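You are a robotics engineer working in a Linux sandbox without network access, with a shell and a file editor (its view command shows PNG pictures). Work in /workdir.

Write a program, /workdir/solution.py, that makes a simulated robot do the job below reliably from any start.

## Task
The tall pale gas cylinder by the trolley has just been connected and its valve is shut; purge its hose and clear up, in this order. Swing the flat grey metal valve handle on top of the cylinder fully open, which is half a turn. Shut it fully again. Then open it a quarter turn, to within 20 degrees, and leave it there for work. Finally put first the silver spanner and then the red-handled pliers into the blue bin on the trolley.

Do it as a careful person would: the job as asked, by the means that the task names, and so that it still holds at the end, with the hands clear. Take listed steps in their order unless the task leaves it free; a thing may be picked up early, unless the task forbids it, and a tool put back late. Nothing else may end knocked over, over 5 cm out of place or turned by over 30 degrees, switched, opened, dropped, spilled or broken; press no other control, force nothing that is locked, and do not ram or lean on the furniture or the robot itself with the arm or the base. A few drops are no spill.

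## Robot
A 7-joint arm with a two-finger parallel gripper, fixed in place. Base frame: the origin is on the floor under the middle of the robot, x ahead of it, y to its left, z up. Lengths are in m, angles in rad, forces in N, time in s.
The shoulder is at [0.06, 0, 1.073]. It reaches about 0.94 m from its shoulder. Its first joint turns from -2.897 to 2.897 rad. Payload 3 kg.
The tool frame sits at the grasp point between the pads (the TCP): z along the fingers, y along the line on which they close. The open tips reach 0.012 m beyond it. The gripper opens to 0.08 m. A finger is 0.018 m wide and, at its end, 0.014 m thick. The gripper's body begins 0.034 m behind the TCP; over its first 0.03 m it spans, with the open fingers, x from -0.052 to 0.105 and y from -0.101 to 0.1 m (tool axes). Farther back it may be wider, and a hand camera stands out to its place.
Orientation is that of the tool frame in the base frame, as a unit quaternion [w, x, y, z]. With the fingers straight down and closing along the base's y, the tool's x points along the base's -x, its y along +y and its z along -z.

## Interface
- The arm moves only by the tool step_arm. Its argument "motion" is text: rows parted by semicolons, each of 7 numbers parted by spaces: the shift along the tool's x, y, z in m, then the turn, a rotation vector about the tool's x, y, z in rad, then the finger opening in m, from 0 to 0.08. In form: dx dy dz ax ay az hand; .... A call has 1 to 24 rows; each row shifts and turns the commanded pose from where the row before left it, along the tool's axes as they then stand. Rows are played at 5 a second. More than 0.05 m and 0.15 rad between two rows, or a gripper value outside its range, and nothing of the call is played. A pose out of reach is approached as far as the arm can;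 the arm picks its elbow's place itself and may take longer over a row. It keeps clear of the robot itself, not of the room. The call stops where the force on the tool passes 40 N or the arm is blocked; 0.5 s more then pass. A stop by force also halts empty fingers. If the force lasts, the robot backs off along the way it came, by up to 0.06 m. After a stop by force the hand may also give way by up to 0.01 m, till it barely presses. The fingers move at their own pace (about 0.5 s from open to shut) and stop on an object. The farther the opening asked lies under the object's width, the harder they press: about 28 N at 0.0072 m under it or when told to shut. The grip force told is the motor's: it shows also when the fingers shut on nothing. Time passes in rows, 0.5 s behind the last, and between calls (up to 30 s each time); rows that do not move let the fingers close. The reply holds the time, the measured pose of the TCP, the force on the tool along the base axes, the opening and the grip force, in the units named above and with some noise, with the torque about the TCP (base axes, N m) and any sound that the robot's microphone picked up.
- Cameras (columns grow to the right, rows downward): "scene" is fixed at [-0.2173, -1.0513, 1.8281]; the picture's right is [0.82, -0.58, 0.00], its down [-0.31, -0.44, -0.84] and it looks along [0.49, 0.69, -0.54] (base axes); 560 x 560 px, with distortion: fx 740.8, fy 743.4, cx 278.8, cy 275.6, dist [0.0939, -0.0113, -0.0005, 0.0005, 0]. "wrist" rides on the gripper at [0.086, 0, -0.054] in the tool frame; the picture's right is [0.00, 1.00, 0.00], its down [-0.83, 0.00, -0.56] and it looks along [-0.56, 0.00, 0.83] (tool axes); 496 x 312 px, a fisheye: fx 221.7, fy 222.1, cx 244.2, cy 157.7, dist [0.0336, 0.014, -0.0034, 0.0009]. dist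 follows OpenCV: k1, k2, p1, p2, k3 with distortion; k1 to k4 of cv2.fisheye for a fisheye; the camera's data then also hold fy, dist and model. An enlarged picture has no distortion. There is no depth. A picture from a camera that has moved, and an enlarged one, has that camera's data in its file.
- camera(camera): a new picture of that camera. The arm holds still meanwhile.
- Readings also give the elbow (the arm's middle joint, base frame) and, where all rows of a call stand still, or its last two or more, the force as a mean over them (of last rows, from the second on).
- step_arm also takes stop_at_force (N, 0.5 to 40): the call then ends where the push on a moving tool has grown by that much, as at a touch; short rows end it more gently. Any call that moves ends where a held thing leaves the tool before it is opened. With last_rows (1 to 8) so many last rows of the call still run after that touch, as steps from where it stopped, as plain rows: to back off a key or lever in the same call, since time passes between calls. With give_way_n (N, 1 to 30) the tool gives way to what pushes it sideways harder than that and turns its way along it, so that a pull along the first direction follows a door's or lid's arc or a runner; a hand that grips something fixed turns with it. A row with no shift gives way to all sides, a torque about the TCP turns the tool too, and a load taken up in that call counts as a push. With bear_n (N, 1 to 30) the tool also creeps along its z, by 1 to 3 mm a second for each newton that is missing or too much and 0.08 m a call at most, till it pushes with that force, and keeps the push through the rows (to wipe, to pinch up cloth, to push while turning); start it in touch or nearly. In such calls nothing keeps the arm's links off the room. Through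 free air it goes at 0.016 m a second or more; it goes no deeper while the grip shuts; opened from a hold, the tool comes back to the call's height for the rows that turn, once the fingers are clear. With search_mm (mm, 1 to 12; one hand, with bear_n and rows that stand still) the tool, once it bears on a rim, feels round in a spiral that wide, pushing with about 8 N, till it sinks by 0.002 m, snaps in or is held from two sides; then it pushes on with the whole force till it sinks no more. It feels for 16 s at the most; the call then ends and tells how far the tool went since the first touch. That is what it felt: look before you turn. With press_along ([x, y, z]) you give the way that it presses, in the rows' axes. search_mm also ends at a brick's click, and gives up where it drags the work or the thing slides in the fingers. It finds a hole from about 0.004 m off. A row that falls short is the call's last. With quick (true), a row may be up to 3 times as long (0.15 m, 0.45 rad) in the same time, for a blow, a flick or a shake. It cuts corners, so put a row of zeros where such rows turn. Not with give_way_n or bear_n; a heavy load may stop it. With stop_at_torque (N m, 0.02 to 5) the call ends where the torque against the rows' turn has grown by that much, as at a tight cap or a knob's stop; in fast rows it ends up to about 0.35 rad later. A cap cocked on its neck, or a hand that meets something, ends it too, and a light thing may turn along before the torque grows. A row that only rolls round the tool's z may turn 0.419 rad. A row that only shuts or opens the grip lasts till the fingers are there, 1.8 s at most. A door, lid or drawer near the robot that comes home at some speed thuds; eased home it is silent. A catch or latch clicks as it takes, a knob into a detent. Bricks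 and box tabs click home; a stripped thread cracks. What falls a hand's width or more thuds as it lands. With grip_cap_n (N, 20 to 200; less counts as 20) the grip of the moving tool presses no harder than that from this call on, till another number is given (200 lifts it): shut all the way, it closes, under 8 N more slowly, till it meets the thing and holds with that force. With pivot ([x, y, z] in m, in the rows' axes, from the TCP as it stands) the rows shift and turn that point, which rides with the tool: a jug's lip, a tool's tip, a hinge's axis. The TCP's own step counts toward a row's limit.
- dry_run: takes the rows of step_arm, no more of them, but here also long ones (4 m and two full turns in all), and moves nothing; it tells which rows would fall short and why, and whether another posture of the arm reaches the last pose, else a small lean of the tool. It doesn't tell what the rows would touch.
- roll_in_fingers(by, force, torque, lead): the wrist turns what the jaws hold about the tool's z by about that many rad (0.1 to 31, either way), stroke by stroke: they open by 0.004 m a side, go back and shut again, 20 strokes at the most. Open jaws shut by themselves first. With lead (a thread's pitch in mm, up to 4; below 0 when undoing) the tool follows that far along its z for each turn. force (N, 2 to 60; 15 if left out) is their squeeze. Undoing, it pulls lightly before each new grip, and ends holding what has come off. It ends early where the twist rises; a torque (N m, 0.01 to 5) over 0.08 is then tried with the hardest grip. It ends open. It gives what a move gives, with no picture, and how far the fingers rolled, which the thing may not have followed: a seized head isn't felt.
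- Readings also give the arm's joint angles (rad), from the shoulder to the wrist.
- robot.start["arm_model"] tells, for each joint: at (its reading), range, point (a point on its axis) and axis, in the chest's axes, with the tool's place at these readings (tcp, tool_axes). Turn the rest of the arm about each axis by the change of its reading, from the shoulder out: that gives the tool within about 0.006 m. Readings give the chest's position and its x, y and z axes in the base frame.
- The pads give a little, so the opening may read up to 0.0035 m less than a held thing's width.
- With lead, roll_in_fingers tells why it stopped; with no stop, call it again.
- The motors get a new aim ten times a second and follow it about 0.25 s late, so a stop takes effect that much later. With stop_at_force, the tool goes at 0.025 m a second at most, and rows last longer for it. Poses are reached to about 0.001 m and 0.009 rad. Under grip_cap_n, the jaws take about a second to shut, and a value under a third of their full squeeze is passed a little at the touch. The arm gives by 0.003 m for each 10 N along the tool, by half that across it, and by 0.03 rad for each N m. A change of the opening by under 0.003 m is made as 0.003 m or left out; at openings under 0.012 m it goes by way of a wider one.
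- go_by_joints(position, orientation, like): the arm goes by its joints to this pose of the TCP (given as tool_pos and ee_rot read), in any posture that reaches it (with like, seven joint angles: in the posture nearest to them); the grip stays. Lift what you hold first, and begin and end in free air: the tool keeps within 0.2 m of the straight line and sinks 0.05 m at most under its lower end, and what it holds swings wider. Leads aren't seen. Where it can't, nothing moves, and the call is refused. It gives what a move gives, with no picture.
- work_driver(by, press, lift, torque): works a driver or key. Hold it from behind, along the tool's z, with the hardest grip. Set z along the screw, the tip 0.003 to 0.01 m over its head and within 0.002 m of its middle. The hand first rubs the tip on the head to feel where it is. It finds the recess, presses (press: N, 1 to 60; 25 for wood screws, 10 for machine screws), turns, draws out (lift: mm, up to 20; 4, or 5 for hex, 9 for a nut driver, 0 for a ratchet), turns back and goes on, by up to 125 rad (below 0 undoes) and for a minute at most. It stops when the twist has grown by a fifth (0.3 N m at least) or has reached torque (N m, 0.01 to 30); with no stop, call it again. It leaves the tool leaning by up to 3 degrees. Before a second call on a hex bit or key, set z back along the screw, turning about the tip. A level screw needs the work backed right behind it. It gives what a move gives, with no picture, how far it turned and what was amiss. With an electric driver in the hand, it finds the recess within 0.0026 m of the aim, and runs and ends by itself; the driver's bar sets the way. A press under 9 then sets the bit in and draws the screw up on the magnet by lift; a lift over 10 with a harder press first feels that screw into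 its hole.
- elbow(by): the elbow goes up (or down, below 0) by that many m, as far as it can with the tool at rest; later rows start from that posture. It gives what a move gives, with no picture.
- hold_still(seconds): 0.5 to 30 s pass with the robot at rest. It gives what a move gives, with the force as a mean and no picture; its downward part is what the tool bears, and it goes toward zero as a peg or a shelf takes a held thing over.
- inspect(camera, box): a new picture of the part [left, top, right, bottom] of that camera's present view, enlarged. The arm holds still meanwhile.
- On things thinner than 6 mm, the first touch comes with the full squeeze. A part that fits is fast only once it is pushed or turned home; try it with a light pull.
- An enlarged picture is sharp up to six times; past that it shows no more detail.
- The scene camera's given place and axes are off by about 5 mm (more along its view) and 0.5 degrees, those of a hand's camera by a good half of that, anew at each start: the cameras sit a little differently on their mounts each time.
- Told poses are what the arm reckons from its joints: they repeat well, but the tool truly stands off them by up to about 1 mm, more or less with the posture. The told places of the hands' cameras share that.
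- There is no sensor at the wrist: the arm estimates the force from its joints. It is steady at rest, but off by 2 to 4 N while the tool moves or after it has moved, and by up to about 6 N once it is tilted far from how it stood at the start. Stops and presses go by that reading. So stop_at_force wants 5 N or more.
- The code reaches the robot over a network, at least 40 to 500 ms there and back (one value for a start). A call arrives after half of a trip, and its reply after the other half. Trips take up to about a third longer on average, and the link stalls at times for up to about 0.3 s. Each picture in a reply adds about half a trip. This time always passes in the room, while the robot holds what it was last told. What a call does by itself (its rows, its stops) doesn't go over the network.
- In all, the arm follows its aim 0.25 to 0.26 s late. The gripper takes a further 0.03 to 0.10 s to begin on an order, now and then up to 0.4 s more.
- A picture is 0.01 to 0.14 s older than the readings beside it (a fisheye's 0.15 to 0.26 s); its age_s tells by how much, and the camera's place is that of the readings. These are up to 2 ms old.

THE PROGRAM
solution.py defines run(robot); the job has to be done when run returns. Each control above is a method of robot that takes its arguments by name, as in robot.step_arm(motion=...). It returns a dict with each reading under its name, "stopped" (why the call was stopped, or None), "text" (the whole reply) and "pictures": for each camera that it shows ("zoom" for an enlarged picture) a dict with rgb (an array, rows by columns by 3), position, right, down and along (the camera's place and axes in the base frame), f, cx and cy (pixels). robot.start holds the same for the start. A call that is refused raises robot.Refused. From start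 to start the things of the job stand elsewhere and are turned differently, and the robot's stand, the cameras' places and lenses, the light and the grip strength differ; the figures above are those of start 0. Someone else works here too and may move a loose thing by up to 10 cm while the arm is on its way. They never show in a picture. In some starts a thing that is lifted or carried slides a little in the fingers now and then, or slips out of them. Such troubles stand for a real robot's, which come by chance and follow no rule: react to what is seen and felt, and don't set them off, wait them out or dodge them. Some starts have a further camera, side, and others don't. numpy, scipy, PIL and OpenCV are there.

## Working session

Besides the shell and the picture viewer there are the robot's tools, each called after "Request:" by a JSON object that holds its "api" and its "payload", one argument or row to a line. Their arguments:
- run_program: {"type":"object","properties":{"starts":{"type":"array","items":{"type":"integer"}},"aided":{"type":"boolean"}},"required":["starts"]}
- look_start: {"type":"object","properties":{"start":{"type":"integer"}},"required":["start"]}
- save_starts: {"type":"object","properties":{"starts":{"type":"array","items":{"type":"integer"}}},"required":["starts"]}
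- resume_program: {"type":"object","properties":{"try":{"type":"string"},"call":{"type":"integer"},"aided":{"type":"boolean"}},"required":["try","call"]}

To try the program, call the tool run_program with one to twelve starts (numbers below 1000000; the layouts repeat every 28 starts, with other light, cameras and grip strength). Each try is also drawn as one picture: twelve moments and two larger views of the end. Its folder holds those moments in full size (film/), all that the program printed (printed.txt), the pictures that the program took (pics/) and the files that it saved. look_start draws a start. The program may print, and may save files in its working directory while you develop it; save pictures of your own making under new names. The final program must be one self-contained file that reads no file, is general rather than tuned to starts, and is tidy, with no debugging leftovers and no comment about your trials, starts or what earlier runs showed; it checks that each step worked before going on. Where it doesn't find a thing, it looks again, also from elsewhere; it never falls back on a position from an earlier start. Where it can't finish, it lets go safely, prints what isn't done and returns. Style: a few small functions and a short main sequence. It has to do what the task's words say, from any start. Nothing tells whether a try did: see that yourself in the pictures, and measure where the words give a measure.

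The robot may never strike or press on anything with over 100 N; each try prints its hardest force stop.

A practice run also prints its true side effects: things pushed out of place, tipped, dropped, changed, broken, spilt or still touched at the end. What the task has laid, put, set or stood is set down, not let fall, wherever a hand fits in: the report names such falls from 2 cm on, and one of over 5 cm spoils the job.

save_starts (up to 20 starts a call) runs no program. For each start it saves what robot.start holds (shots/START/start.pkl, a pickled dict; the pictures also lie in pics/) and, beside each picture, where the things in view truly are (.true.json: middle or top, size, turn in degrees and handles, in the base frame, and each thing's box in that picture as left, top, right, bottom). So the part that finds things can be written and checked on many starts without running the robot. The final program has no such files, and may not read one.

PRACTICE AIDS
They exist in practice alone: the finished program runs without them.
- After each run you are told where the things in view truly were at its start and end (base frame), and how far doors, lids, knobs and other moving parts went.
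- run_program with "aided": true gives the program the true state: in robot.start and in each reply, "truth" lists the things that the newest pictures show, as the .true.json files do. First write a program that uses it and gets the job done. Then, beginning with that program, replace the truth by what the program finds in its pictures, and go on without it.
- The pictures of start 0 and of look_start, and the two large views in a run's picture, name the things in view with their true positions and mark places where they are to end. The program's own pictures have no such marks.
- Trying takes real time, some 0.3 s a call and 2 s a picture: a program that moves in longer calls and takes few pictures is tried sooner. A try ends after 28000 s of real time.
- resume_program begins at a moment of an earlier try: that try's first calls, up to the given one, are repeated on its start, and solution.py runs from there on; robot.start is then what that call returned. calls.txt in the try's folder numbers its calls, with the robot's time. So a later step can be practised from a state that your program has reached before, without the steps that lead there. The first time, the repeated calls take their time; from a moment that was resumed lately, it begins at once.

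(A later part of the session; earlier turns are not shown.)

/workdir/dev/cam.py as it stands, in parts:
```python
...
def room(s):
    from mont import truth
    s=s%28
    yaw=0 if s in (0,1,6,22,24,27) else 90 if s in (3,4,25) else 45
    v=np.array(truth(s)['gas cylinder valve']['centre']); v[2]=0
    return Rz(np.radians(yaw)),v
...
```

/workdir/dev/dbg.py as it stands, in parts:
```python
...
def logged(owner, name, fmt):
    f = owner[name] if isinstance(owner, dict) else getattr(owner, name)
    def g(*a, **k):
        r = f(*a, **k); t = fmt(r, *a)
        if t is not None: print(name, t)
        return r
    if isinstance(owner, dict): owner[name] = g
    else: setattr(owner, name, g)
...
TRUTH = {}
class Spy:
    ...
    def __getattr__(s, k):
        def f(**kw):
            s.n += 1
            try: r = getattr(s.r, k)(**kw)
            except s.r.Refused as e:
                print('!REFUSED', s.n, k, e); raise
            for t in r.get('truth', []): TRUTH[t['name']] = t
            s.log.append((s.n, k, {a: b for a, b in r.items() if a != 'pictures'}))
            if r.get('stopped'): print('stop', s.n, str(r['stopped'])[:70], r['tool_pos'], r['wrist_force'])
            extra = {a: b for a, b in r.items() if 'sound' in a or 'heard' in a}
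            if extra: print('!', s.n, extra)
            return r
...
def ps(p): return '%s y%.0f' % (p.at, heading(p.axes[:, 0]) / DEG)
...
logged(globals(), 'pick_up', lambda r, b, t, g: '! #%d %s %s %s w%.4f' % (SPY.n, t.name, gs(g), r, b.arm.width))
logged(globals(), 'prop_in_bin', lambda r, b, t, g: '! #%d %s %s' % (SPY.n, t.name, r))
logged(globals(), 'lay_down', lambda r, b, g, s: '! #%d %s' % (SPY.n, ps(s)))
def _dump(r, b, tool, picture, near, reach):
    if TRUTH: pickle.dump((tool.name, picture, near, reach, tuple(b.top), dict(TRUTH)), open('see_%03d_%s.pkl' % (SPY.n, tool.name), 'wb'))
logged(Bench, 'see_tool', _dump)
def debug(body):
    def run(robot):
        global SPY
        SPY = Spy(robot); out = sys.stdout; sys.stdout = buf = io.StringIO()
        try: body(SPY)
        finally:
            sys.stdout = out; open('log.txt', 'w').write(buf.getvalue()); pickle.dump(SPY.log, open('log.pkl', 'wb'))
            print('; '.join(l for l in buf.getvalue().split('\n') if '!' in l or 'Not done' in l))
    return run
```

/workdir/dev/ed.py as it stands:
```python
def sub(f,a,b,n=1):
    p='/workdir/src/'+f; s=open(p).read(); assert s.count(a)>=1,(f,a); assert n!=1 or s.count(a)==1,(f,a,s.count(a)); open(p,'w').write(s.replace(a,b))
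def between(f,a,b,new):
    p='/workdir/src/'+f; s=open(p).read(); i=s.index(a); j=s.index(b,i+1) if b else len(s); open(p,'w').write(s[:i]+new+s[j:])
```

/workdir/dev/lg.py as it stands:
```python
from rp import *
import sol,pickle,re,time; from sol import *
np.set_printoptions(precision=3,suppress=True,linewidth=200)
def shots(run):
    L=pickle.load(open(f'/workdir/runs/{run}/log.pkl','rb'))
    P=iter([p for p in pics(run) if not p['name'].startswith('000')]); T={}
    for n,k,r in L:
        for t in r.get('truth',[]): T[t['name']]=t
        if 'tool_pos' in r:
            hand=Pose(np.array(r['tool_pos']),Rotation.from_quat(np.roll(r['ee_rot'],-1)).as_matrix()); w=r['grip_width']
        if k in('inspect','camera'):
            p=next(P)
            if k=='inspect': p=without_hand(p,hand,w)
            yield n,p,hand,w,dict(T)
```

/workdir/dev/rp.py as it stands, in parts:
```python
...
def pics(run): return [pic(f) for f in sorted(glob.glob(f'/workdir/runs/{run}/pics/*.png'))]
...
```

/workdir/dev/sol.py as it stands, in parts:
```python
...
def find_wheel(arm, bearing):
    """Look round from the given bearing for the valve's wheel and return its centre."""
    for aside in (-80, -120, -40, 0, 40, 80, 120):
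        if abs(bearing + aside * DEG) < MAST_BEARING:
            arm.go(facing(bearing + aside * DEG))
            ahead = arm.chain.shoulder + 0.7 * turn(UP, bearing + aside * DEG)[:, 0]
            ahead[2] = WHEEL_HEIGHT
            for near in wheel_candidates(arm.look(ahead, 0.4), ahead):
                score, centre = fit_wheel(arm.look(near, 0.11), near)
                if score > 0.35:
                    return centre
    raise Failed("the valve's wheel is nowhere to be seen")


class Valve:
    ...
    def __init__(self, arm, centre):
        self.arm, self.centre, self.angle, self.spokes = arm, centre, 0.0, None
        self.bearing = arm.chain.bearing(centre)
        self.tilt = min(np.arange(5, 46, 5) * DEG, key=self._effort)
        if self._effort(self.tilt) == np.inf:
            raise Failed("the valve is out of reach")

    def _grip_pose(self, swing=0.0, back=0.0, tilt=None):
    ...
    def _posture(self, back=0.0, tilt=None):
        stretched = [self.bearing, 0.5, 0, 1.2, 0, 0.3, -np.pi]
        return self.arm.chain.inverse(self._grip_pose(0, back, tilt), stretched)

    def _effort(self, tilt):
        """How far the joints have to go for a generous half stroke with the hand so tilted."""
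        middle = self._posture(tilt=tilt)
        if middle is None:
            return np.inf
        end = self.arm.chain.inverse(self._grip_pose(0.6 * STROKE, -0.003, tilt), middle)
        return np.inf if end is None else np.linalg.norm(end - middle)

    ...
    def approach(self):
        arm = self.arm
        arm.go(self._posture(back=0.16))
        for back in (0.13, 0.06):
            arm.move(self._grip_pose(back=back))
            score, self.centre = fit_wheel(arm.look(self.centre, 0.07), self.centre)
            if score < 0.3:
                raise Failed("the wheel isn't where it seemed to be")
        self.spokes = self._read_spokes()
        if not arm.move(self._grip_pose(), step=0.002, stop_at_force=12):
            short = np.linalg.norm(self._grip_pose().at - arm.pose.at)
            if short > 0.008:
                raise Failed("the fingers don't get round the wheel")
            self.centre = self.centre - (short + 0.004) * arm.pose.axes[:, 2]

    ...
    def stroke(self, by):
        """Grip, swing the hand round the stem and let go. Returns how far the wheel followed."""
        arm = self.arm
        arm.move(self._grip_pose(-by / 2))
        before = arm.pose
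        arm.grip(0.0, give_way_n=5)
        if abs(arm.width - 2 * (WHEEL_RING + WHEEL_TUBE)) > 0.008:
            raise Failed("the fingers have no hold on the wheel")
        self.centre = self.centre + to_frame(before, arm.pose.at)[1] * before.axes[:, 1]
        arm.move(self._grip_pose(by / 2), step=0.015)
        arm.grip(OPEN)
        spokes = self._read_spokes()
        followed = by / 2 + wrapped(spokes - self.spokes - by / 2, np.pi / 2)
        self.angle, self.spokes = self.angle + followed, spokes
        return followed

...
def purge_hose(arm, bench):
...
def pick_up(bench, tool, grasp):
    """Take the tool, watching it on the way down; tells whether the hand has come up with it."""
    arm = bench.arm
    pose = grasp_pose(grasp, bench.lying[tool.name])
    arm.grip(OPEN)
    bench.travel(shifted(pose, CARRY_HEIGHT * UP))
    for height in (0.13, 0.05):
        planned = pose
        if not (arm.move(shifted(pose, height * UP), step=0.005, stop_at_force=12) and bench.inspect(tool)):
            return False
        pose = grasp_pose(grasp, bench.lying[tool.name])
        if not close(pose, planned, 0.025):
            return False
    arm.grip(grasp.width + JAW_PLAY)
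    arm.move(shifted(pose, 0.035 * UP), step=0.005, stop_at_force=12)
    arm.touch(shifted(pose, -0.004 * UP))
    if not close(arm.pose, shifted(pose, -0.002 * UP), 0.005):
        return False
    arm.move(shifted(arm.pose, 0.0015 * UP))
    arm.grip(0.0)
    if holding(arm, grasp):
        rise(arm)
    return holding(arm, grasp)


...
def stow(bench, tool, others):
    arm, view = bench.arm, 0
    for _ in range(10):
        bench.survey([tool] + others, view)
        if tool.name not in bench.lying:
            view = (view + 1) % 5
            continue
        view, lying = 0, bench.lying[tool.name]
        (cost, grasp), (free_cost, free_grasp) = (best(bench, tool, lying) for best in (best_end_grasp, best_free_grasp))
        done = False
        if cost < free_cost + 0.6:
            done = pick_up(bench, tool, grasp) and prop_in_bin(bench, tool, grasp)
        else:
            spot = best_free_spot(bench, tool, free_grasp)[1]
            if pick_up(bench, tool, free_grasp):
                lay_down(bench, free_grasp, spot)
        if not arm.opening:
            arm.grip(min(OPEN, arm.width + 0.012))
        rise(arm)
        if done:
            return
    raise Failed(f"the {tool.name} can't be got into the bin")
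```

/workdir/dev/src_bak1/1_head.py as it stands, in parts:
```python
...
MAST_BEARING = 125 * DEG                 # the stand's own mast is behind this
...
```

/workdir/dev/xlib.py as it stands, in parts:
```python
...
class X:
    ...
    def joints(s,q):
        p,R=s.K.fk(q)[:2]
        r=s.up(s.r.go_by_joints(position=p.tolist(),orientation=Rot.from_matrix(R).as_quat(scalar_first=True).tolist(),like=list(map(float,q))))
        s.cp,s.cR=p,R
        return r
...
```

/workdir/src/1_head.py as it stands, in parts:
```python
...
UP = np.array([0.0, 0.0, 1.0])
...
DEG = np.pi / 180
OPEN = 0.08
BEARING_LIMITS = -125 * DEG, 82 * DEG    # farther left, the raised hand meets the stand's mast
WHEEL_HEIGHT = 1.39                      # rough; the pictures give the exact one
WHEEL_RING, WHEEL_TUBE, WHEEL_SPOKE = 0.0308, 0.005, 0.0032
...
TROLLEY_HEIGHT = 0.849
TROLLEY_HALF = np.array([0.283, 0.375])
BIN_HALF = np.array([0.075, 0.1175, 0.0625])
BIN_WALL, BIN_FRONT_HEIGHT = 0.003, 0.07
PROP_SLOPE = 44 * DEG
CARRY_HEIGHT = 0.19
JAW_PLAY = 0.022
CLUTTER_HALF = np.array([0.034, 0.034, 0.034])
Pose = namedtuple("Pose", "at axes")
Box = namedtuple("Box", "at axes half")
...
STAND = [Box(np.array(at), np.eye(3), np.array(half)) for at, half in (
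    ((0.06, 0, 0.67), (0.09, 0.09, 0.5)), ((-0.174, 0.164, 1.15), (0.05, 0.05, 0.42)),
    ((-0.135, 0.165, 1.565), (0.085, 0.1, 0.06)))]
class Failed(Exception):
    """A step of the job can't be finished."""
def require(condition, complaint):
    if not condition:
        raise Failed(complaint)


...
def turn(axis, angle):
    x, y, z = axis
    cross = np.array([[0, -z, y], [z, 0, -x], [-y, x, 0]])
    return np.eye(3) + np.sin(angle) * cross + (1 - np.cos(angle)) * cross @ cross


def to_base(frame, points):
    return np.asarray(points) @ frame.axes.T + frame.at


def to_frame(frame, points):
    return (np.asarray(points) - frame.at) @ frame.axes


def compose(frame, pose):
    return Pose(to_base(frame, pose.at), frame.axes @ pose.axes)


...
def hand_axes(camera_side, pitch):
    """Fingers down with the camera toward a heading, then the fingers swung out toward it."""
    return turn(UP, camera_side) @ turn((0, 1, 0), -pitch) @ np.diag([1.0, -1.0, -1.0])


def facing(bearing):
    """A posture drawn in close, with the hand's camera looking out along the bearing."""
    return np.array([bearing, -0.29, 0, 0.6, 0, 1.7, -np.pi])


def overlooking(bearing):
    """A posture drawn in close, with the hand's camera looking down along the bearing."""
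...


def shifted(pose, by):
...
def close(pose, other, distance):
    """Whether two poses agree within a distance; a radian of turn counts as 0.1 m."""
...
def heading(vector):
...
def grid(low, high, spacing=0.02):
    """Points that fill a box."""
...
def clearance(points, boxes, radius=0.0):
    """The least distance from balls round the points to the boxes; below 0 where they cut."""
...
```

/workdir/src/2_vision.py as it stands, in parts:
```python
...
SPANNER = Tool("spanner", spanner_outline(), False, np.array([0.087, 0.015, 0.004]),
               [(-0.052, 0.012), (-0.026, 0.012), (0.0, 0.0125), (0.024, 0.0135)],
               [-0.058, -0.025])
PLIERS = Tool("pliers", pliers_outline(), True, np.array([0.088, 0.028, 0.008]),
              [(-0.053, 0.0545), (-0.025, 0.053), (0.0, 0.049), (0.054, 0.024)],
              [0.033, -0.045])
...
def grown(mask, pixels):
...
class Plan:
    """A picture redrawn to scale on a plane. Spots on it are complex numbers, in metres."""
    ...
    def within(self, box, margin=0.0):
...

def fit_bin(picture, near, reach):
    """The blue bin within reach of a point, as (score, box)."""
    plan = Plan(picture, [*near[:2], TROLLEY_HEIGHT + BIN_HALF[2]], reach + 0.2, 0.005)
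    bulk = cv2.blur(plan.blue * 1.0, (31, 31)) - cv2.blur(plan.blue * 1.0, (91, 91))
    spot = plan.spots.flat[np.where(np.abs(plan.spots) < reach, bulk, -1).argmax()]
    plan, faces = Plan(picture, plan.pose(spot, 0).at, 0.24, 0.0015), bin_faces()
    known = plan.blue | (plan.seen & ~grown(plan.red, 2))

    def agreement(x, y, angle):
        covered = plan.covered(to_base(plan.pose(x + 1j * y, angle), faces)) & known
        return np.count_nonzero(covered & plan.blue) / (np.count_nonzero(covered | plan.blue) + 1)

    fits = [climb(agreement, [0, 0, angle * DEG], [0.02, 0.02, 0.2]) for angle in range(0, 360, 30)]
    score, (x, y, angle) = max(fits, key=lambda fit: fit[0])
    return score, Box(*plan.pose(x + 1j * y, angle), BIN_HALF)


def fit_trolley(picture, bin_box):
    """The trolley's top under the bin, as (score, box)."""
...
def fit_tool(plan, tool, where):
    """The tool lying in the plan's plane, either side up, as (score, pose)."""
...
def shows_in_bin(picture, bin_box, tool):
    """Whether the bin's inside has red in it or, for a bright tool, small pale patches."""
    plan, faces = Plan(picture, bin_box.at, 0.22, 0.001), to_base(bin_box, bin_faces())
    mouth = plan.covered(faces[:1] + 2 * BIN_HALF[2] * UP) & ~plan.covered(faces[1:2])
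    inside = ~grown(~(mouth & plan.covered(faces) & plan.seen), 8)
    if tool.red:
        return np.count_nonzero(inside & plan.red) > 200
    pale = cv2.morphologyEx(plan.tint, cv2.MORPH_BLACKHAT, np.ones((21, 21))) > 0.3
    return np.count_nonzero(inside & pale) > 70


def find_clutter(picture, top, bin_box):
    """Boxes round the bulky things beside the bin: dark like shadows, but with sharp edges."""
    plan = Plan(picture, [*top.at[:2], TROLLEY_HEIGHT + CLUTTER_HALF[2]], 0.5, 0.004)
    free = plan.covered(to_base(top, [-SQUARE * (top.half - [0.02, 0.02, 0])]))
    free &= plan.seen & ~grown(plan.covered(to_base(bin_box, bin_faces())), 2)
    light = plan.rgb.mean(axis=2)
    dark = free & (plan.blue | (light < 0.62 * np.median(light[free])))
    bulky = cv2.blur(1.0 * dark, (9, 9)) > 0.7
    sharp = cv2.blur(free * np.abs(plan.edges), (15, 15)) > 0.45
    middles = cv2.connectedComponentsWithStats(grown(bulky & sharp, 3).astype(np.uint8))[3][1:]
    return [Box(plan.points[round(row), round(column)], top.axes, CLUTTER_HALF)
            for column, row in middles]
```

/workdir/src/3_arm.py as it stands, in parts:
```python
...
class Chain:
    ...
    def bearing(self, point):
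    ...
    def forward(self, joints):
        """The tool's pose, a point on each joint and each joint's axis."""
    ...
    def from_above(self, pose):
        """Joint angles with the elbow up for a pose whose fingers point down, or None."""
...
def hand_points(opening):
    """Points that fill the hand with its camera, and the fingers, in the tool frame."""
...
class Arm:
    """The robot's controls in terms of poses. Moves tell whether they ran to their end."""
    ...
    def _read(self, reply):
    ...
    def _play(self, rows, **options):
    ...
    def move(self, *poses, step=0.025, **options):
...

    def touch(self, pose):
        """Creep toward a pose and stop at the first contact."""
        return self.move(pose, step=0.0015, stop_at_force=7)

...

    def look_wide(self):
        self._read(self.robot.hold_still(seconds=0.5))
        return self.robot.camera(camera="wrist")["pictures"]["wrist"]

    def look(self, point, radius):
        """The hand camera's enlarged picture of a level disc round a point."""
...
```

View /workdir/dev/m.png

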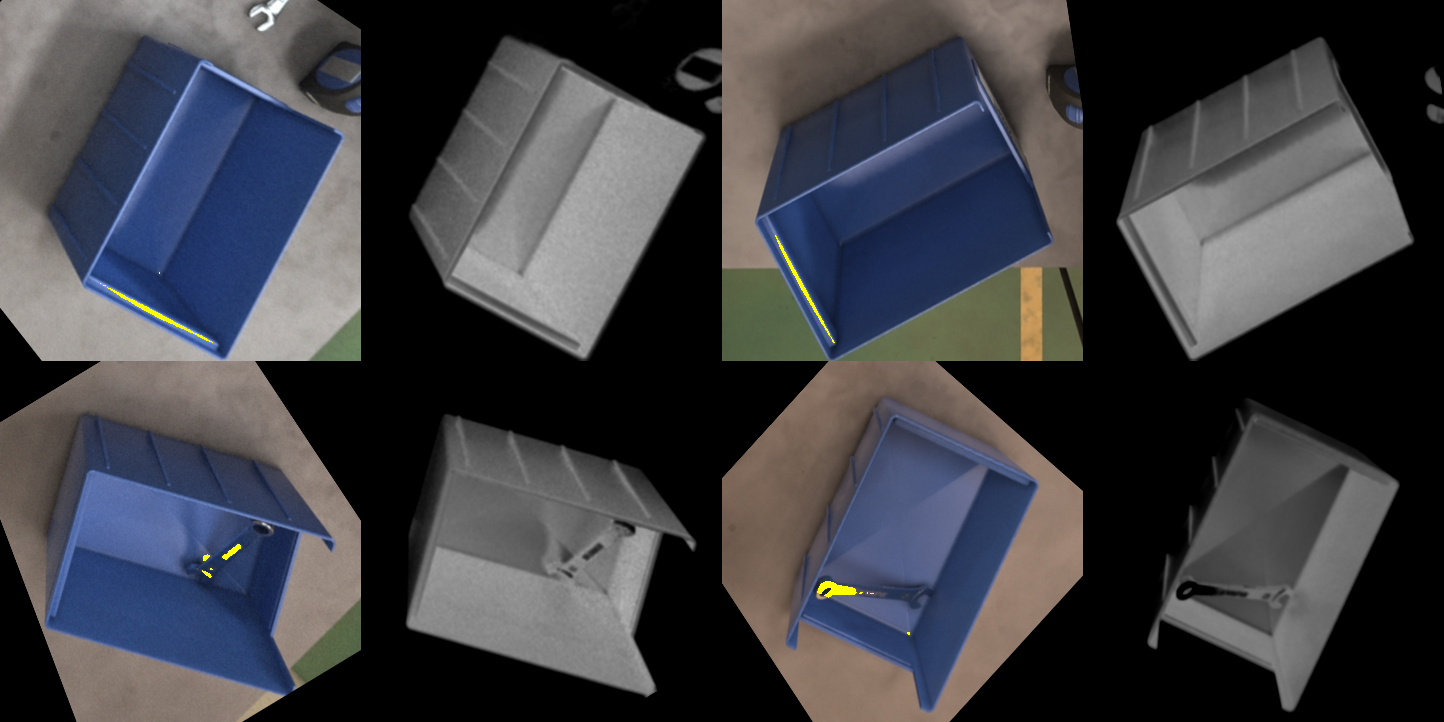

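```bash
cd /workdir/dev; python - <<'E'
from ed import *
sub('2_vision.py','''    pale = cv2.morphologyEx(plan.tint, cv2.MORPH_BLACKHAT, np.ones((21, 21))) > 0.3
    return np.count_nonzero(inside & pale) > 70
''','''    paler = cv2.morphologyEx(plan.tint, cv2.MORPH_BLACKHAT, np.ones((21, 21)))
    return np.count_nonzero(inside & (paler > np.maximum(0.3, plan.tint + 0.1))) > 30
''')
sub('2_vision.py','''def fit_bin(picture, near, reach):''','''def fit_bin(picture, near, reach, angles=np.arange(0, 360, 30) * DEG):''')
sub('2_vision.py','''[0, 0, angle * DEG], [0.02, 0.02, 0.2]) for angle in range(0, 360, 30)]''','''[0, 0, angle], [0.02, 0.02, 0.2]) for angle in angles]''')
sub('1_head.py','''CARRY_HEIGHT = 0.19
''','''CARRY_HEIGHT, TURNING_HEIGHT = 0.19, 0.27
''')
between('3_arm.py','    def touch(','    def look_wide','''    def edge(self, pose):
        """Go slowly to a pose and stop if something is in the way."""
        return self.move(pose, step=0.005, stop_at_force=11)

    def touch(self, pose):
        """Creep toward a pose and stop at the first contact."""
        return self.move(pose, step=0.0015, stop_at_force=7)

    def grip(self, opening, **options):
        self.opening = min(opening, OPEN)
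        return self._play(np.zeros((5, 6)), **options)

    def go(self, joints, halvings=1):
        """Take up a posture, in two halves if the robot refuses the whole way."""
        pose = self.chain.forward(joints)[0]
        quaternion = np.roll(Rotation.from_matrix(pose.axes).as_quat(), 1)
        try:
            return self._read(self.robot.go_by_joints(
                position=pose.at.tolist(), orientation=quaternion.tolist(), like=joints.tolist()))
        except self.robot.Refused:
            halves = (self.joints + joints) / 2, joints
            return halvings > 0 and all(self.go(half, halvings - 1) for half in halves)

''')
sub('4_valve.py','''        if abs(bearing + aside * DEG) < MAST_BEARING:
            arm.go(facing(bearing + aside * DEG))
            ahead = arm.chain.shoulder + 0.7 * turn(UP, bearing + aside * DEG)[:, 0]
''','''        toward = np.clip(bearing + aside * DEG, *BEARING_LIMITS)
        if arm.go(facing(toward)):
            ahead = arm.chain.shoulder + 0.7 * turn(UP, toward)[:, 0]
''')
sub('4_valve.py','''        if self._effort(self.tilt) == np.inf:
            raise Failed("the valve is out of reach")
''','''        require(self._effort(self.tilt) < np.inf, "the valve is out of reach")
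''')
sub('4_valve.py','''        arm = self.arm
        arm.go(self._posture(back=0.16))
''','''        arm, ready = self.arm, self._posture(back=0.16)
        require(ready is not None and arm.go(ready), "the arm finds no way to the valve")
''')
sub('4_valve.py','''            if score < 0.3:
                raise Failed("the wheel isn't where it seemed to be")
''','''            require(score > 0.3, "the wheel isn't where it seemed to be")
''')
sub('4_valve.py','''            if short > 0.008:
                raise Failed("the fingers don't get round the wheel")
''','''            require(short < 0.008, "the fingers don't get round the wheel")
''')
sub('4_valve.py','''        if abs(arm.width - 2 * (WHEEL_RING + WHEEL_TUBE)) > 0.008:
            raise Failed("the fingers have no hold on the wheel")
''','''        require(abs(arm.width - 2 * (WHEEL_RING + WHEEL_TUBE)) < 0.008,
                "the fingers have no hold on the wheel")
''')
E
cat > ../src/5_bench.py <<'E'


# ---------------------------------------------------------------- the trolley

class Bench:
    """What the hand's camera has last seen of the trolley and the things on it."""

    def __init__(self, arm):
        self.arm, self.clutter, self.lying, self.blocked = arm, [], {}, []
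        for next_bearing in (40, 0, 80, -40, -80, -120, 0):
            picture = arm.look_wide()
            bin_score, self.bin = fit_bin(picture, arm.pose.at, 0.7)
            top_score, self.top = fit_trolley(picture, self.bin)
            if bin_score > 0.7 and top_score > 0.25:
                self.bearing = np.clip(arm.chain.bearing(self.top.at), *BEARING_LIMITS)
                return
            arm.go(overlooking(next_bearing * DEG))
        raise Failed("the trolley with the blue bin is nowhere to be seen")

    def middle(self, lengthwise=0.0):
        return to_base(self.top, [0, lengthwise, self.top.half[2]])

    def views(self):
        """Look at the whole trolley, then at its parts from above: (picture, middle, reach)."""
        arm = self.arm
        require(arm.go(overlooking(self.bearing)), "the arm can't be drawn in")
        picture = arm.look(self.middle(), 0.47)
        self.bin = fit_bin(picture, self.bin.at, 0.3)[1]
        self.top = fit_trolley(picture, self.bin)[1]
        self.clutter = find_clutter(picture, self.top, self.bin)
        yield picture, self.middle(), 0.45
        for spot in (self.bin.at - BIN_HALF[2] * UP, self.middle(0.17), self.middle(-0.17)):
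            axes = hand_axes(arm.chain.bearing(spot), 20 * DEG)
            above = Pose(spot + 0.44 * UP - 0.07 * axes[:, 0], axes)
            if posture_cost(self, arm.chain.from_above(above)) < 1 and self.travel(above):
                yield arm.look(spot, 0.3), spot, 0.28

    def locate(self, tool, others, handled):
        """Find a tool and those still to come; tells whether it is in the bin, not beside it."""
        self.lying = {}
        for view in self.views():
            if handled:
                picture = self.arm.look(self.bin.at, 0.17)
                if self.see_bin(picture) and shows_in_bin(picture, self.bin, tool):
                    return True
            for each in [tool] + others:
                if each.name not in self.lying and self.see_tool(each, *view, least=0.25):
                    self.inspect(each)
            if tool.name in self.lying:
                return False
        raise Failed(f"the {tool.name} can't be found")

    def see_bin(self, picture):
        angles = heading(self.bin.axes[:, 0]) + np.arange(-60, 61, 20) * DEG
        score, box = fit_bin(picture, self.bin.at, 0.2, angles)
        if score > 0.6:
            self.bin = box
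        return score > 0.6

    def see_tool(self, tool, picture, near, reach, least):
        """Look for a tool that lies on the trolley within reach of a point."""
        plan = Plan(picture, [*near[:2], TROLLEY_HEIGHT + tool.half[2]], reach + 0.1,
                    step=0.0007 + reach / 350)
        brink = plan.within(self.top, 0.012) & ~plan.within(self.top, -0.012) & (reach > 0.2)
        plan.edges *= plan.within(self.top, 0.05) & ~grown(plan.blue, 3) & ~brink
        score, pose = fit_tool(plan, tool, plan.within(self.top) & (np.abs(plan.spots) < reach))
        self.lying.pop(tool.name, None)
        if score > least:
            self.lying[tool.name] = Box(*pose, tool.half)
        return score > least

    def inspect(self, tool):
        """Look closely where the tool was last seen; tells whether it is still about there."""
        near = self.lying[tool.name].at
        return self.see_tool(tool, self.arm.look(near, 0.12), near, 0.03, least=0.35)

    def walls(self):
        """Whatever may stand just beyond the trolley's short ends, and the robot's own stand."""
        beyond, half = self.top.half[1] + 0.11, np.array([0.35, 0.1, 2.0])
        return [Box(self.middle(way * beyond), self.top.axes, half) for way in (-1, 1)] + STAND

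    def obstacles(self, tool):
        others = [box for name, box in self.lying.items() if name != tool.name]
        return [self.bin] + self.clutter + others

    def travel(self, pose):
        """Go to a pose over the trolley, turning the hand above its middle, where there is room."""
        arm, chain = self.arm, self.arm.chain
        over_middle = Pose(self.middle() + TURNING_HEIGHT * UP, hand_axes(self.bearing + np.pi, 0))
        hub, goal = chain.from_above(over_middle), chain.from_above(pose)
        if hub is None or goal is None:
            return False
        stations = np.append(hub[:6], arm.joints[6]), np.append(hub[:6], goal[6]), goal
        return all(arm.go(joints) for joints in stations)

    def shun(self, pose):
        """Note that the hand didn't get to this pose, so that the next plan is another one."""
        self.blocked.append(pose)
        return False


# ---------------------------------------------------------------- planning

Grasp = namedtuple("Grasp", "hold width camera_side lean")
Place = namedtuple("Place", "wall slot")


def grasp_pose(grasp, lying):
    """The hand on a lying tool, leaning over the short end, its tips just clear of the top."""
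    side, lean = grasp.camera_side, grasp.lean
    axes = hand_axes(heading(-side * lying.axes[:, 0]), -side * lean)
    tips = 0.012 * np.cos(lean) + 0.009 * abs(np.sin(lean)) + 0.001
    return Pose(to_base(lying, [grasp.hold, 0, tips - lying.half[2]]), axes)


def propped_pose(tool, bin_box, place):
    """The tool across the bin, its long end down at the foot of one wall (1 or -1)."""
    axes = turn(UP, heading(place.wall * bin_box.axes[:, 0])) @ turn((0, 1, 0), PROP_SLOPE)
    inside = BIN_HALF - BIN_WALL - 0.7 * tool.half[2] - [0.003, 0, 0.001]
    foot = to_base(bin_box, [place.wall * inside[0], place.slot, -inside[2]])
    return Pose(foot - tool.half[0] * axes[:, 0], axes)


def release_pose(grasp, tool, bin_box, place):
    """The hand on the propped tool, and by how much that has to be raised to clear the rim."""
    pose = compose(propped_pose(tool, bin_box, place),
                   grasp_pose(grasp, Box(np.zeros(3), np.eye(3), tool.half)))
    points = to_frame(bin_box, to_base(pose, hand_points(0)))
    over_rim = (np.abs(points) > BIN_HALF - [0.003, 0.02, 0])[:, :2].any(axis=1)
    raised = max(0.0, BIN_HALF[2] + 0.005 - points[over_rim, 2].min())
    return shifted(pose, raised * UP), raised


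def crowding(gap, wanted):
    return (max(0.0, wanted - gap) / wanted) ** 2


def posture_cost(bench, joints):
    """How near a posture is to the joints' limits, and the wrist and hand to the walls."""
    if joints is None:
        return np.inf
    chain, walls = bench.arm.chain, bench.walls()
    hand, links, axes = chain.forward(joints)
    wrist = [links[5], links[5] + 0.08 * axes[5], *to_base(hand, [-0.14 * UP, -0.22 * UP])]
    gap = min(clearance(to_base(hand, hand_points(0)), walls), clearance(wrist, walls, 0.055))
    play = np.minimum(joints - chain.low, chain.high - joints).min()
    elbow_ahead = joints[1] + 0.9
    return crowding(gap, 0.03) + 0.4 * crowding(play, 0.3) + crowding(elbow_ahead, 0.6)


def reach_cost(bench, pose):
    postures = [bench.arm.chain.from_above(shifted(pose, up * UP)) for up in (0, CARRY_HEIGHT)]
    failures = sum(close(pose, other, 0.02) for other in bench.blocked)
    return max(posture_cost(bench, joints) for joints in postures) + 0.7 * failures


def pick_cost(bench, tool, grasp, lying):
    pose = grasp_pose(grasp, lying)
    gap = clearance(to_base(pose, hand_points(grasp.width + JAW_PLAY)), bench.obstacles(tool))
    return reach_cost(bench, pose) + 1.5 * crowding(gap, 0.02)


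def best_place(bench, tool, grasp):
    """Where in the bin to stand the tool's foot, as (cost, place)."""
    def cost(place):
        pose, raised = release_pose(grasp, tool, bench.bin, place)
        return reach_cost(bench, pose) + 30 * raised + 0.6 * tool.slots.index(place.slot)
    places = [Place(wall, slot) for wall in (-1, 1) for slot in tool.slots]
    return min((cost(place), place) for place in places)


def best_end_grasp(bench, tool, lying):
    """The grasp by which the tool is best picked up and propped in the bin, as (cost, grasp)."""
    stances = (1, 20), (1, 12), (1, 0), (-1, 32), (-1, 22)
    grasps = [Grasp(*tool.holds[0], side, lean * DEG) for side, lean in stances]
    return min((pick_cost(bench, tool, grasp, lying) + best_place(bench, tool, grasp)[0]
                + 0.1 * (grasp.camera_side < 0), grasp) for grasp in grasps)


def best_free_grasp(bench, tool, lying):
    """The grasp with the most room, anywhere along the tool, as (cost, grasp)."""
    grasps = [Grasp(*hold, side, lean * DEG)
              for hold, side, lean in product(tool.holds, (1, -1), (0, 10, -10, 20, -20))]
    return min((pick_cost(bench, tool, grasp, lying) + abs(grasp.hold) + 0.1 * abs(grasp.lean),
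                grasp) for grasp in grasps)


def best_free_spot(bench, tool, grasp):
    """Where to lay a tool down so that it can be taken by its end."""
    reach = np.append(TROLLEY_HALF - 0.11, 0)
    spots = to_base(bench.top, grid(-reach, reach, 0.05)[::2] + (bench.top.half + tool.half) * UP)
    things = bench.obstacles(tool) + bench.walls()
    roomy = sorted(spots, key=lambda spot: -clearance([spot], things))[:6]

    def cost(box):
        gap = clearance(to_base(box, grid(-tool.half, tool.half)), things)
        return (crowding(gap, 0.03) + pick_cost(bench, tool, grasp, box)
                + best_end_grasp(bench, tool, box)[0])
    return min((Box(spot, turn(UP, angle * DEG), tool.half)
                for spot in roomy for angle in range(0, 360, 45)), key=cost)
E
cat > ../src/6_tools.py <<'E'


# ---------------------------------------------------------------- the tools

def holding(arm, grasp):
    return not arm.opening and abs(arm.width - grasp.width) < 0.003 + 0.3 * grasp.width


def rise(arm, height=CARRY_HEIGHT):
    """Lift the hand straight up to that height over the trolley."""
    lift = max(0.0, TROLLEY_HEIGHT + height - arm.pose.at[2])
    arm.move(shifted(arm.pose, lift * UP), step=0.015)


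def pick_up(bench, tool, grasp):
    """Take the tool, watching it on the way down; tells whether the hand has come up with it."""
    arm = bench.arm
    pose = grasp_pose(grasp, bench.lying[tool.name])
    arm.grip(grasp.width + JAW_PLAY)
    if not bench.travel(shifted(pose, CARRY_HEIGHT * UP)):
        return bench.shun(pose)
    for height in (0.13, 0.05):
        if not arm.edge(shifted(pose, height * UP)):
            return bench.shun(pose)
        if not bench.inspect(tool):
            return False
        planned, pose = pose, grasp_pose(grasp, bench.lying[tool.name])
        if not close(pose, planned, 0.025):
            return False
    del bench.lying[tool.name]
    if arm.edge(shifted(pose, 0.035 * UP)):
        arm.touch(shifted(pose, -0.004 * UP))
    if not close(arm.pose, shifted(pose, -0.002 * UP), 0.005):
        return bench.shun(pose)
    arm.move(shifted(arm.pose, 0.0015 * UP))
    arm.grip(0.0)
    if holding(arm, grasp):
        rise(arm)
        arm.grip(0.0)
    return holding(arm, grasp)


def lay_down(bench, tool, grasp):
    """Lay the held tool where there is room to take it by its end."""
    arm = bench.arm
    for _ in range(4):
        pose = grasp_pose(grasp, best_free_spot(bench, tool, grasp))
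        if bench.travel(shifted(pose, CARRY_HEIGHT * UP)) and arm.edge(shifted(pose, 0.03 * UP)):
            arm.touch(pose)
        arm.grip(0.0)
        if close(arm.pose, pose, 0.03) or not holding(arm, grasp):
            return
        bench.shun(pose)
        rise(arm)
    raise Failed(f"there is no room to lay the {tool.name} down")


def lower_into_bin(bench, tool, grasp, place):
    """Bring the held tool to its place, watching the bin; tells whether it has got there."""
    arm, pose = bench.arm, release_pose(grasp, tool, bench.bin, place)[0]
    off_wall = -0.025 * place.wall * bench.bin.axes[:, 0]
    if not bench.travel(shifted(pose, off_wall + 0.16 * UP)):
        return bench.shun(pose)
    bench.see_bin(arm.look(bench.bin.at, 0.24))
    planned, pose = pose, release_pose(grasp, tool, bench.bin, place)[0]
    if not (close(pose, planned, 0.025) and holding(arm, grasp)):
        return False
    if not arm.edge(shifted(pose, off_wall + 0.07 * UP)):
        return bench.shun(pose)
    bench.see_bin(arm.look(bench.bin.at, 0.24))
    if not close(pose, release_pose(grasp, tool, bench.bin, place)[0], 0.025):
        return False
    arm.touch(pose)
    return close(arm.pose, pose, 0.05) or bench.shun(pose)


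def prop_in_bin(bench, tool, grasp):
    """Stand the held tool in the bin, at another place if the first is taken."""
    arm = bench.arm
    for _ in range(6):
        if lower_into_bin(bench, tool, grasp, best_place(bench, tool, grasp)[1]):
            return
        arm.grip(0.0)
        if not holding(arm, grasp):
            return
        rise(arm, TURNING_HEIGHT)
    raise Failed(f"there is no room for the {tool.name} in the bin")


def stow(bench, tool, others):
    """Put a tool into the bin, by way of a roomier spot if its end can't be got at."""
    arm, handled = bench.arm, False
    bench.lying, bench.blocked = {}, []
    for _ in range(14):
        if tool.name not in bench.lying and bench.locate(tool, others, handled):
            return
        cost, grasp = best_end_grasp(bench, tool, bench.lying[tool.name])
        free_cost, free_grasp = best_free_grasp(bench, tool, bench.lying[tool.name])
        grasp, set_down = (grasp, prop_in_bin) if cost < free_cost + 0.6 else (free_grasp, lay_down)
        if pick_up(bench, tool, grasp):
            handled = True
            set_down(bench, tool, grasp)
        if not arm.opening:
            arm.grip(arm.width + 0.014)
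        rise(arm)
    raise Failed(f"the {tool.name} can't be got into the bin")
E
cat > ../src/7_main.py <<'E'


# ---------------------------------------------------------------- the job

def let_go(arm):
    """Set down what the hand carries, open it and draw it back."""
    if not arm.opening and arm.pose.at[2] < WHEEL_HEIGHT - 0.1:
        arm.edge(shifted(arm.pose, (TROLLEY_HEIGHT + 0.02 - arm.pose.at[2]) * UP))
    arm.grip(arm.width + 0.014)
    arm.edge(shifted(arm.pose, -0.1 * arm.pose.axes[:, 2]))


def run(robot):
    arm = Arm(robot)
    left = ["purging the hose", "putting the spanner away", "putting the pliers away"]
    try:
        bench = Bench(arm)
        purge_hose(arm, bench)
        left.pop(0)
        stow(bench, SPANNER, others=[PLIERS])
        left.pop(0)
        stow(bench, PLIERS, others=[])
        arm.go(overlooking(bench.bearing))
    except (Failed, robot.Refused) as reason:
        print(f"Not done: {', '.join(left)} ({reason}).")
        let_go(arm)
E
python - <<'E'
s=open('dbg.py').read()
s=s.replace("logged(globals(), 'prop_in_bin', lambda r, b, t, g: '! #%d %s %s' % (SPY.n, t.name, r))","logged(globals(), 'lower_into_bin', lambda r, b, t, g, p: '! #%d %s %s z%.3f w%.4f' % (SPY.n, tuple(p), r, b.arm.pose.at[2], b.arm.width))")
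s=s.replace("lambda r, b, g, s: '! #%d %s' % (SPY.n, ps(s)))","lambda r, b, t, g: '! #%d %s w%.4f' % (SPY.n, ps(b.arm.pose), b.arm.width))\nlogged(Bench, 'shun', lambda r, b, p: '! #%d at %s' % (SPY.n, b.arm.pose.at))\nlogged(globals(), 'shows_in_bin', lambda r, *a: '! #%d %s' % (SPY.n, r))\nlogged(globals(), 'fit_wheel', lambda r, *a: '%.2f %s' % r)\nlogged(globals(), 'fit_spokes', lambda r, *a: '%.2f' % r[0])\nlogged(Valve, 'stroke', lambda r, v, by: '#%d %.0f %.1f %.1f' % (SPY.n, by/DEG, r/DEG, v.angle/DEG))\nlogged(globals(), 'purge_hose', lambda r, *a: '! #%d' % SPY.n)")
s=s.replace("if r.get('stopped'): print('stop',","if r.get('stopped'): print('stop' + '!' * ('as much as was' not in r['stopped']),")
s=s.replace("    if TRUTH: pickle.dump(","    if 0: pickle.dump(")
open('dbg.py','w').write(s)
open('t3.py','w').write('''@debug
def run(robot):
    arm = Arm(robot); bench = Bench(arm)
    try:
        for t, o in ((SPANNER, [PLIERS]), (PLIERS, [])): stow(bench, t, o)
    except Failed as e: print('Not done', e)
''')
open('t4.py','w').write('run = debug(run)\n')
E
./build.sh; cat > c1.py <<'E'
from lg import *
import sol
E_=[]
for run in sorted(glob.glob('/workdir/runs/01[12]_*')):
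    run=run.split('/')[-1]; Z=[p for p in pics(run) if 'zoom' in p['name']]
    b=fit_bin(Z[0],Z[0]['position'],.7)[1]; t=fit_trolley(Z[0],b)[1]
    for c in find_clutter(Z[0],t,b):
        l=to_frame(t,c.at); true=to_base(t,np.sign(l)*[.085,.215,.134]); d=(true-Z[0]['position']); u=d[:2]/np.linalg.norm(d[:2]); e=(c.at-true)[:2]
        print(run,np.round(abs(l[:2])*1000),'radial %.0f side %.0f slant %.2f'%(1000*e@u,1000*(u[0]*e[1]-u[1]*e[0]),np.linalg.norm(d[:2])/-d[2]))
E
python c1.py
```

```text
011_start13 [ 51. 232.] radial -25 side -29 slant 0.81
011_start23 [ 66. 212.] radial -19 side -5 slant 0.57
011_start25 [ 76. 212.] radial -9 side -2 slant 0.70
011_start4 [ 72. 212.] radial -12 side -5 slant 0.72
012_start28 [ 68. 220.] radial -12 side -12 slant 0.68
012_start29 [ 64. 212.] radial -19 side -9 slant 0.77
012_start31 [ 66. 215.] radial -17 side -9 slant 0.69
012_start33 [ 60. 206.] radial -26 side -3 slant 0.69
012_start34 [ 64. 212.] radial -18 side -11 slant 0.68
012_start35 [ 65. 212.] radial -19 side -6 slant 0.67
012_start36 [ 46. 237.] radial -28 side -35 slant 0.79
012_start37 [ 63. 220.] radial -18 side -13 slant 0.75
012_start38 [ 66. 212.] radial -18 side -7 slant 0.64
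012_start39 [ 58. 215.] radial -25 side -10 slant 0.84
012_start39 [202. 251.] radial 122 side 12 slant 0.84
012_start40 [ 64. 209.] radial -21 side -6 slant 0.60
012_start42 [ 55. 223.] radial -24 side -19 slant 0.72
```

```bash
cd /workdir/dev; python - <<'E'
from ed import *
sub('2_vision.py','''[*top.at[:2], TROLLEY_HEIGHT + CLUTTER_HALF[2]], 0.5, 0.004)''','''[*top.at[:2], TROLLEY_HEIGHT + 0.01], 0.5, 0.004)''')
sub('2_vision.py','''    return [Box(plan.points[round(row), round(column)], top.axes, CLUTTER_HALF)
            for column, row in middles]''','''    return [Box(plan.points[round(row), round(column)] + (CLUTTER_HALF[2] - 0.01) * UP,
                top.axes, CLUTTER_HALF) for column, row in middles]''')
E
./build.sh t4.py; python c1.py
```

```text
011_start13 [ 68. 238.] radial -7 side -28 slant 0.81
011_start23 [ 77. 218.] radial -6 side -6 slant 0.57
011_start25 [ 88. 224.] radial 7 side -6 slant 0.70
011_start4 [ 84. 224.] radial 4 side -8 slant 0.72
012_start28 [ 80. 228.] radial 2 side -14 slant 0.68
012_start29 [ 80. 220.] radial -2 side -7 slant 0.77
012_start31 [ 82. 219.] radial -1 side -5 slant 0.69
012_start33 [ 74. 215.] radial -10 side -4 slant 0.69
012_start34 [ 76. 220.] radial -4 side -10 slant 0.68
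012_start35 [ 77. 218.] radial -7 side -6 slant 0.67
012_start36 [ 63. 243.] radial -10 side -34 slant 0.79
012_start37 [ 80. 226.] radial -1 side -12 slant 0.75
012_start38 [ 80. 220.] radial -1 side -7 slant 0.64
012_start39 [ 77. 223.] radial -4 side -10 slant 0.84
012_start39 [225. 262.] radial 147 side 11 slant 0.84
012_start40 [ 75. 220.] radial -6 side -10 slant 0.60
012_start40 [131. 124.] radial -99 side -27 slant 0.39
012_start42 [ 72. 229.] radial -6 side -17 slant 0.72
cat: t4.py: No such file or directory
```

Request:
{"api": "run_program", "payload": {
  "starts": [1,3,4,6,9,10],
  "aided": true
}}

```text
start 1: the program ran to its end; ended at 461 s after 250 calls; force stops 0; side effects: none; picture: runs/015_start1/film.png
truly, at the start (base frame, m): gas cylinder valve middle [0.1, -0.844, 1.391], turned to 0.0 degrees (shut 0.0, open 180.0); spanner middle [0.574, -0.401, 0.853], turned -59.0 degrees; parts bin middle [0.536, -0.096, 0.911], turned -4.0 degrees; pliers middle [0.386, -0.329, 0.857], turned -58.0 degrees
truly, at the end (base frame, m): gas cylinder valve middle [0.1, -0.844, 1.391], turned to 85.7 degrees (shut 0.0, open 180.0); spanner middle [0.535, -0.159, 0.909], turned 176.0 degrees; parts bin middle [0.538, -0.097, 0.911], turned -3.0 degrees; pliers middle [0.537, -0.088, 0.897], turned 23.0 degrees
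truly, parts that move: gas cylinder valve turns from 0 (shut) to 180 (open) degrees: 0 at the start, 0 to 180 on the way, 85.7 at the end

start 3: the program ran to its end; ended at 863 s after 431 calls; force stops 0; side effects: none; picture: runs/015_start3/film.png
truly, at the start (base frame, m): gas cylinder valve middle [0.794, 0.1, 1.391], turned to 0.0 degrees (shut 0.0, open 180.0); spanner middle [0.306, 0.463, 0.853], turned 173.0 degrees; parts bin middle [0.083, 0.692, 0.911], turned 62.0 degrees; pliers middle [0.045, 0.319, 0.857], turned 50.0 degrees
truly, at the end (base frame, m): gas cylinder valve middle [0.794, 0.1, 1.391], turned to 89.7 degrees (shut 0.0, open 180.0); spanner middle [0.135, 0.666, 0.909], turned -117.0 degrees; parts bin middle [0.084, 0.692, 0.911], turned 62.0 degrees; pliers middle [0.047, 0.714, 0.909], turned -116.0 degrees
truly, parts that move: gas cylinder valve turns from 0 (shut) to 180 (open) degrees: 0 at the start, 0 to 180 on the way, 89.7 at the end

start 4: the program ran to its end; ended at 484 s after 265 calls; force stops 3, the hardest at 40 N; side effects: none; picture: runs/015_start4/film.png
truly, at the start (base frame, m): gas cylinder valve middle [0.894, 0.25, 1.391], turned to 0.0 degrees (shut 0.0, open 180.0); spanner middle [0.42, 0.49, 0.853], turned -143.0 degrees; parts bin middle [0.19, 0.572, 0.911], turned 64.0 degrees; pliers middle [0.349, 0.356, 0.857], turned -180.0 degrees
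truly, at the end (base frame, m): gas cylinder valve middle [0.894, 0.25, 1.391], turned to 89.3 degrees (shut 0.0, open 180.0); spanner middle [0.245, 0.546, 0.909], turned -116.0 degrees; parts bin middle [0.19, 0.572, 0.911], turned 64.0 degrees; pliers middle [0.151, 0.593, 0.909], turned -111.0 degrees
truly, parts that move: gas cylinder valve turns from 0 (shut) to 180 (open) degrees: 0 at the start, 0 to 180 on the way, 89.3 at the end

start 6: the program ran to its end; ended at 436 s after 241 calls; force stops 15, the hardest at 97 N; side effects: spanner was dropped, not set down; spanner was let fall 13 cm into its place; picture: runs/015_start6/film.png
truly, at the start (base frame, m): gas cylinder valve middle [0.15, -0.844, 1.391], turned to 0.0 degrees (shut 0.0, open 180.0); spanner middle [0.475, -0.349, 0.853], turned 63.0 degrees; parts bin middle [0.474, -0.014, 0.911], turned -133.0 degrees; pliers middle [0.36, -0.39, 0.857], turned 99.0 degrees
truly, at the end (base frame, m): gas cylinder valve middle [0.15, -0.844, 1.391], turned to 88.9 degrees (shut 0.0, open 180.0); spanner middle [0.409, -0.518, 0.851], turned 39.0 degrees; parts bin middle [0.474, -0.014, 0.911], turned -133.0 degrees; pliers middle [0.36, -0.39, 0.857], turned 99.0 degrees; tape measure middle [0.601, -0.364, 0.882], turned 90.0 degrees
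truly, parts that move: gas cylinder valve turns from 0 (shut) to 180 (open) degrees: 0 at the start, 0 to 180 on the way, 88.9 at the end
Not done: putting the spanner away, putting the pliers away (the spanner can't be got into the bin).

start 9: the program ran to its end; ended at 494 s after 224 calls; force stops 0; side effects: none; picture: runs/015_start9/film.png
truly, at the start (base frame, m): gas cylinder valve middle [0.632, -0.42, 1.391], turned to 0.0 degrees (shut 0.0, open 180.0); spanner middle [0.573, 0.247, 0.853], turned -27.0 degrees; parts bin middle [0.252, 0.45, 0.911], turned 17.0 degrees; pliers middle [0.505, 0.114, 0.857], turned 56.0 degrees
truly, at the end (base frame, m): gas cylinder valve middle [0.632, -0.42, 1.391], turned to 90.0 degrees (shut 0.0, open 180.0); spanner middle [0.267, 0.398, 0.909], turned 18.0 degrees; parts bin middle [0.253, 0.45, 0.911], turned 17.0 degrees; pliers middle [0.243, 0.49, 0.91], turned -164.0 degrees
truly, parts that move: gas cylinder valve turns from 0 (shut) to 180 (open) degrees: 0 at the start, 0 to 180 on the way, 90 at the end

start 10: the program ran to its end; ended at 266 s after 154 calls; force stops 1, the hardest at 40 N; side effects: none; picture: runs/015_start10/film.png
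truly, at the start (base frame, m): gas cylinder valve middle [0.632, -0.491, 1.391], turned to 0.0 degrees (shut 0.0, open 180.0); spanner middle [0.491, -0.004, 0.853], turned -45.0 degrees; parts bin middle [0.385, 0.477, 0.911], turned -50.0 degrees; pliers middle [0.441, 0.139, 0.857], turned 49.0 degrees
truly, at the end (base frame, m): gas cylinder valve middle [0.632, -0.491, 1.391], turned to 0.0 degrees (shut 0.0, open 180.0); spanner middle [0.491, -0.004, 0.853], turned -45.0 degrees; parts bin middle [0.385, 0.477, 0.911], turned -50.0 degrees; pliers middle [0.441, 0.139, 0.857], turned 49.0 degrees
truly, parts that move: gas cylinder valve turns from 0 (shut) to 180 (open) degrees: 0 at the start, 0 to 180 on the way, 0 at the end
Not done: purging the hose, putting the spanner away, putting the pliers away (the fingers have no hold on the wheel).
```

```bash
cd /workdir; ls runs/015_start10 runs/015_start10/pics | head -80; cat runs/015_start10/calls.txt | awk '{printf "%s:%s ", $1, substr($4,1,4)}'
```

```text
runs/015_start10:
calls.txt
film
film.png
pics
printed.txt
solution.py

runs/015_start10/pics:
000_scene.json
000_scene.png
000_side.json
000_side.png
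000_wrist.json
000_wrist.png
002_wrist.json
002_wrist.png
006_zoom.json
006_zoom.png
008_zoom.json
008_zoom.png
013_zoom.json
013_zoom.png
017_zoom.json
017_zoom.png
019_zoom.json
019_zoom.png
030_zoom.json
030_zoom.png
038_zoom.json
038_zoom.png
045_zoom.json
045_zoom.png
053_zoom.json
053_zoom.png
061_zoom.json
061_zoom.png
069_zoom.json
069_zoom.png
077_zoom.json
077_zoom.png
084_zoom.json
084_zoom.png
091_zoom.json
091_zoom.png
099_zoom.json
099_zoom.png
106_zoom.json
106_zoom.png
113_zoom.json
113_zoom.png
120_zoom.json
120_zoom.png
127_zoom.json
127_zoom.png
134_zoom.json
134_zoom.png
141_zoom.json
141_zoom.png
148_zoom.json
148_zoom.png
155_zoom.json
155_zoom.png
162_zoom.json
162_zoom.png
169_zoom.json
169_zoom.png
175_zoom.json
175_zoom.png
182_zoom.json
182_zoom.png
1:hold 2:came 3:go_b 4:hold 5:insp 6:hold 7:insp 8:go_b 9:step 10:hold 11:insp 12:step 13:hold 14:insp 15:hold 16:insp 17:step 18:step 19:step 20:step 21:step 22:step 23:hold 24:insp 25:step 26:step 27:step 28:step 29:hold 30:insp 31:step 32:step 33:step 34:step 35:hold 36:insp 37:step 38:step 39:step 40:step 41:hold 42:insp 43:step 44:step 45:step 46:step 47:hold 48:insp 49:step 50:step 51:step 52:step 53:hold 54:insp 55:step 56:step 57:step 58:step 59:hold 60:insp 61:step 62:step 63:step 64:step 65:hold 66:insp 67:step 68:step 69:step 70:step 71:hold 72:insp 73:step 74:step 75:step 76:step 77:hold 78:insp 79:step 80:step 81:step 82:step 83:hold 84:insp 85:step 86:step 87:step 88:step 89:hold 90:insp 91:step 92:step 93:step 94:step 95:hold 96:insp 97:step 98:step 99:step 100:step 101:hold 102:insp 103:step 104:step 105:step 106:step 107:hold 108:insp 109:step 110:step 111:step 112:step 113:hold 114:insp 115:step 116:step 117:step 118:step 119:hold 120:insp 121:step 122:step 123:step 124:step 125:hold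 126:insp 127:step 128:step 129:step 130:step 131:hold 132:insp 133:step 134:step 135:step 136:step 137:hold 138:insp 139:step 140:step 141:step 142:step 143:hold 144:insp 145:step 146:step 147:step 148:step 149:hold 150:insp 151:step 152:step 153:step 154:step 
```

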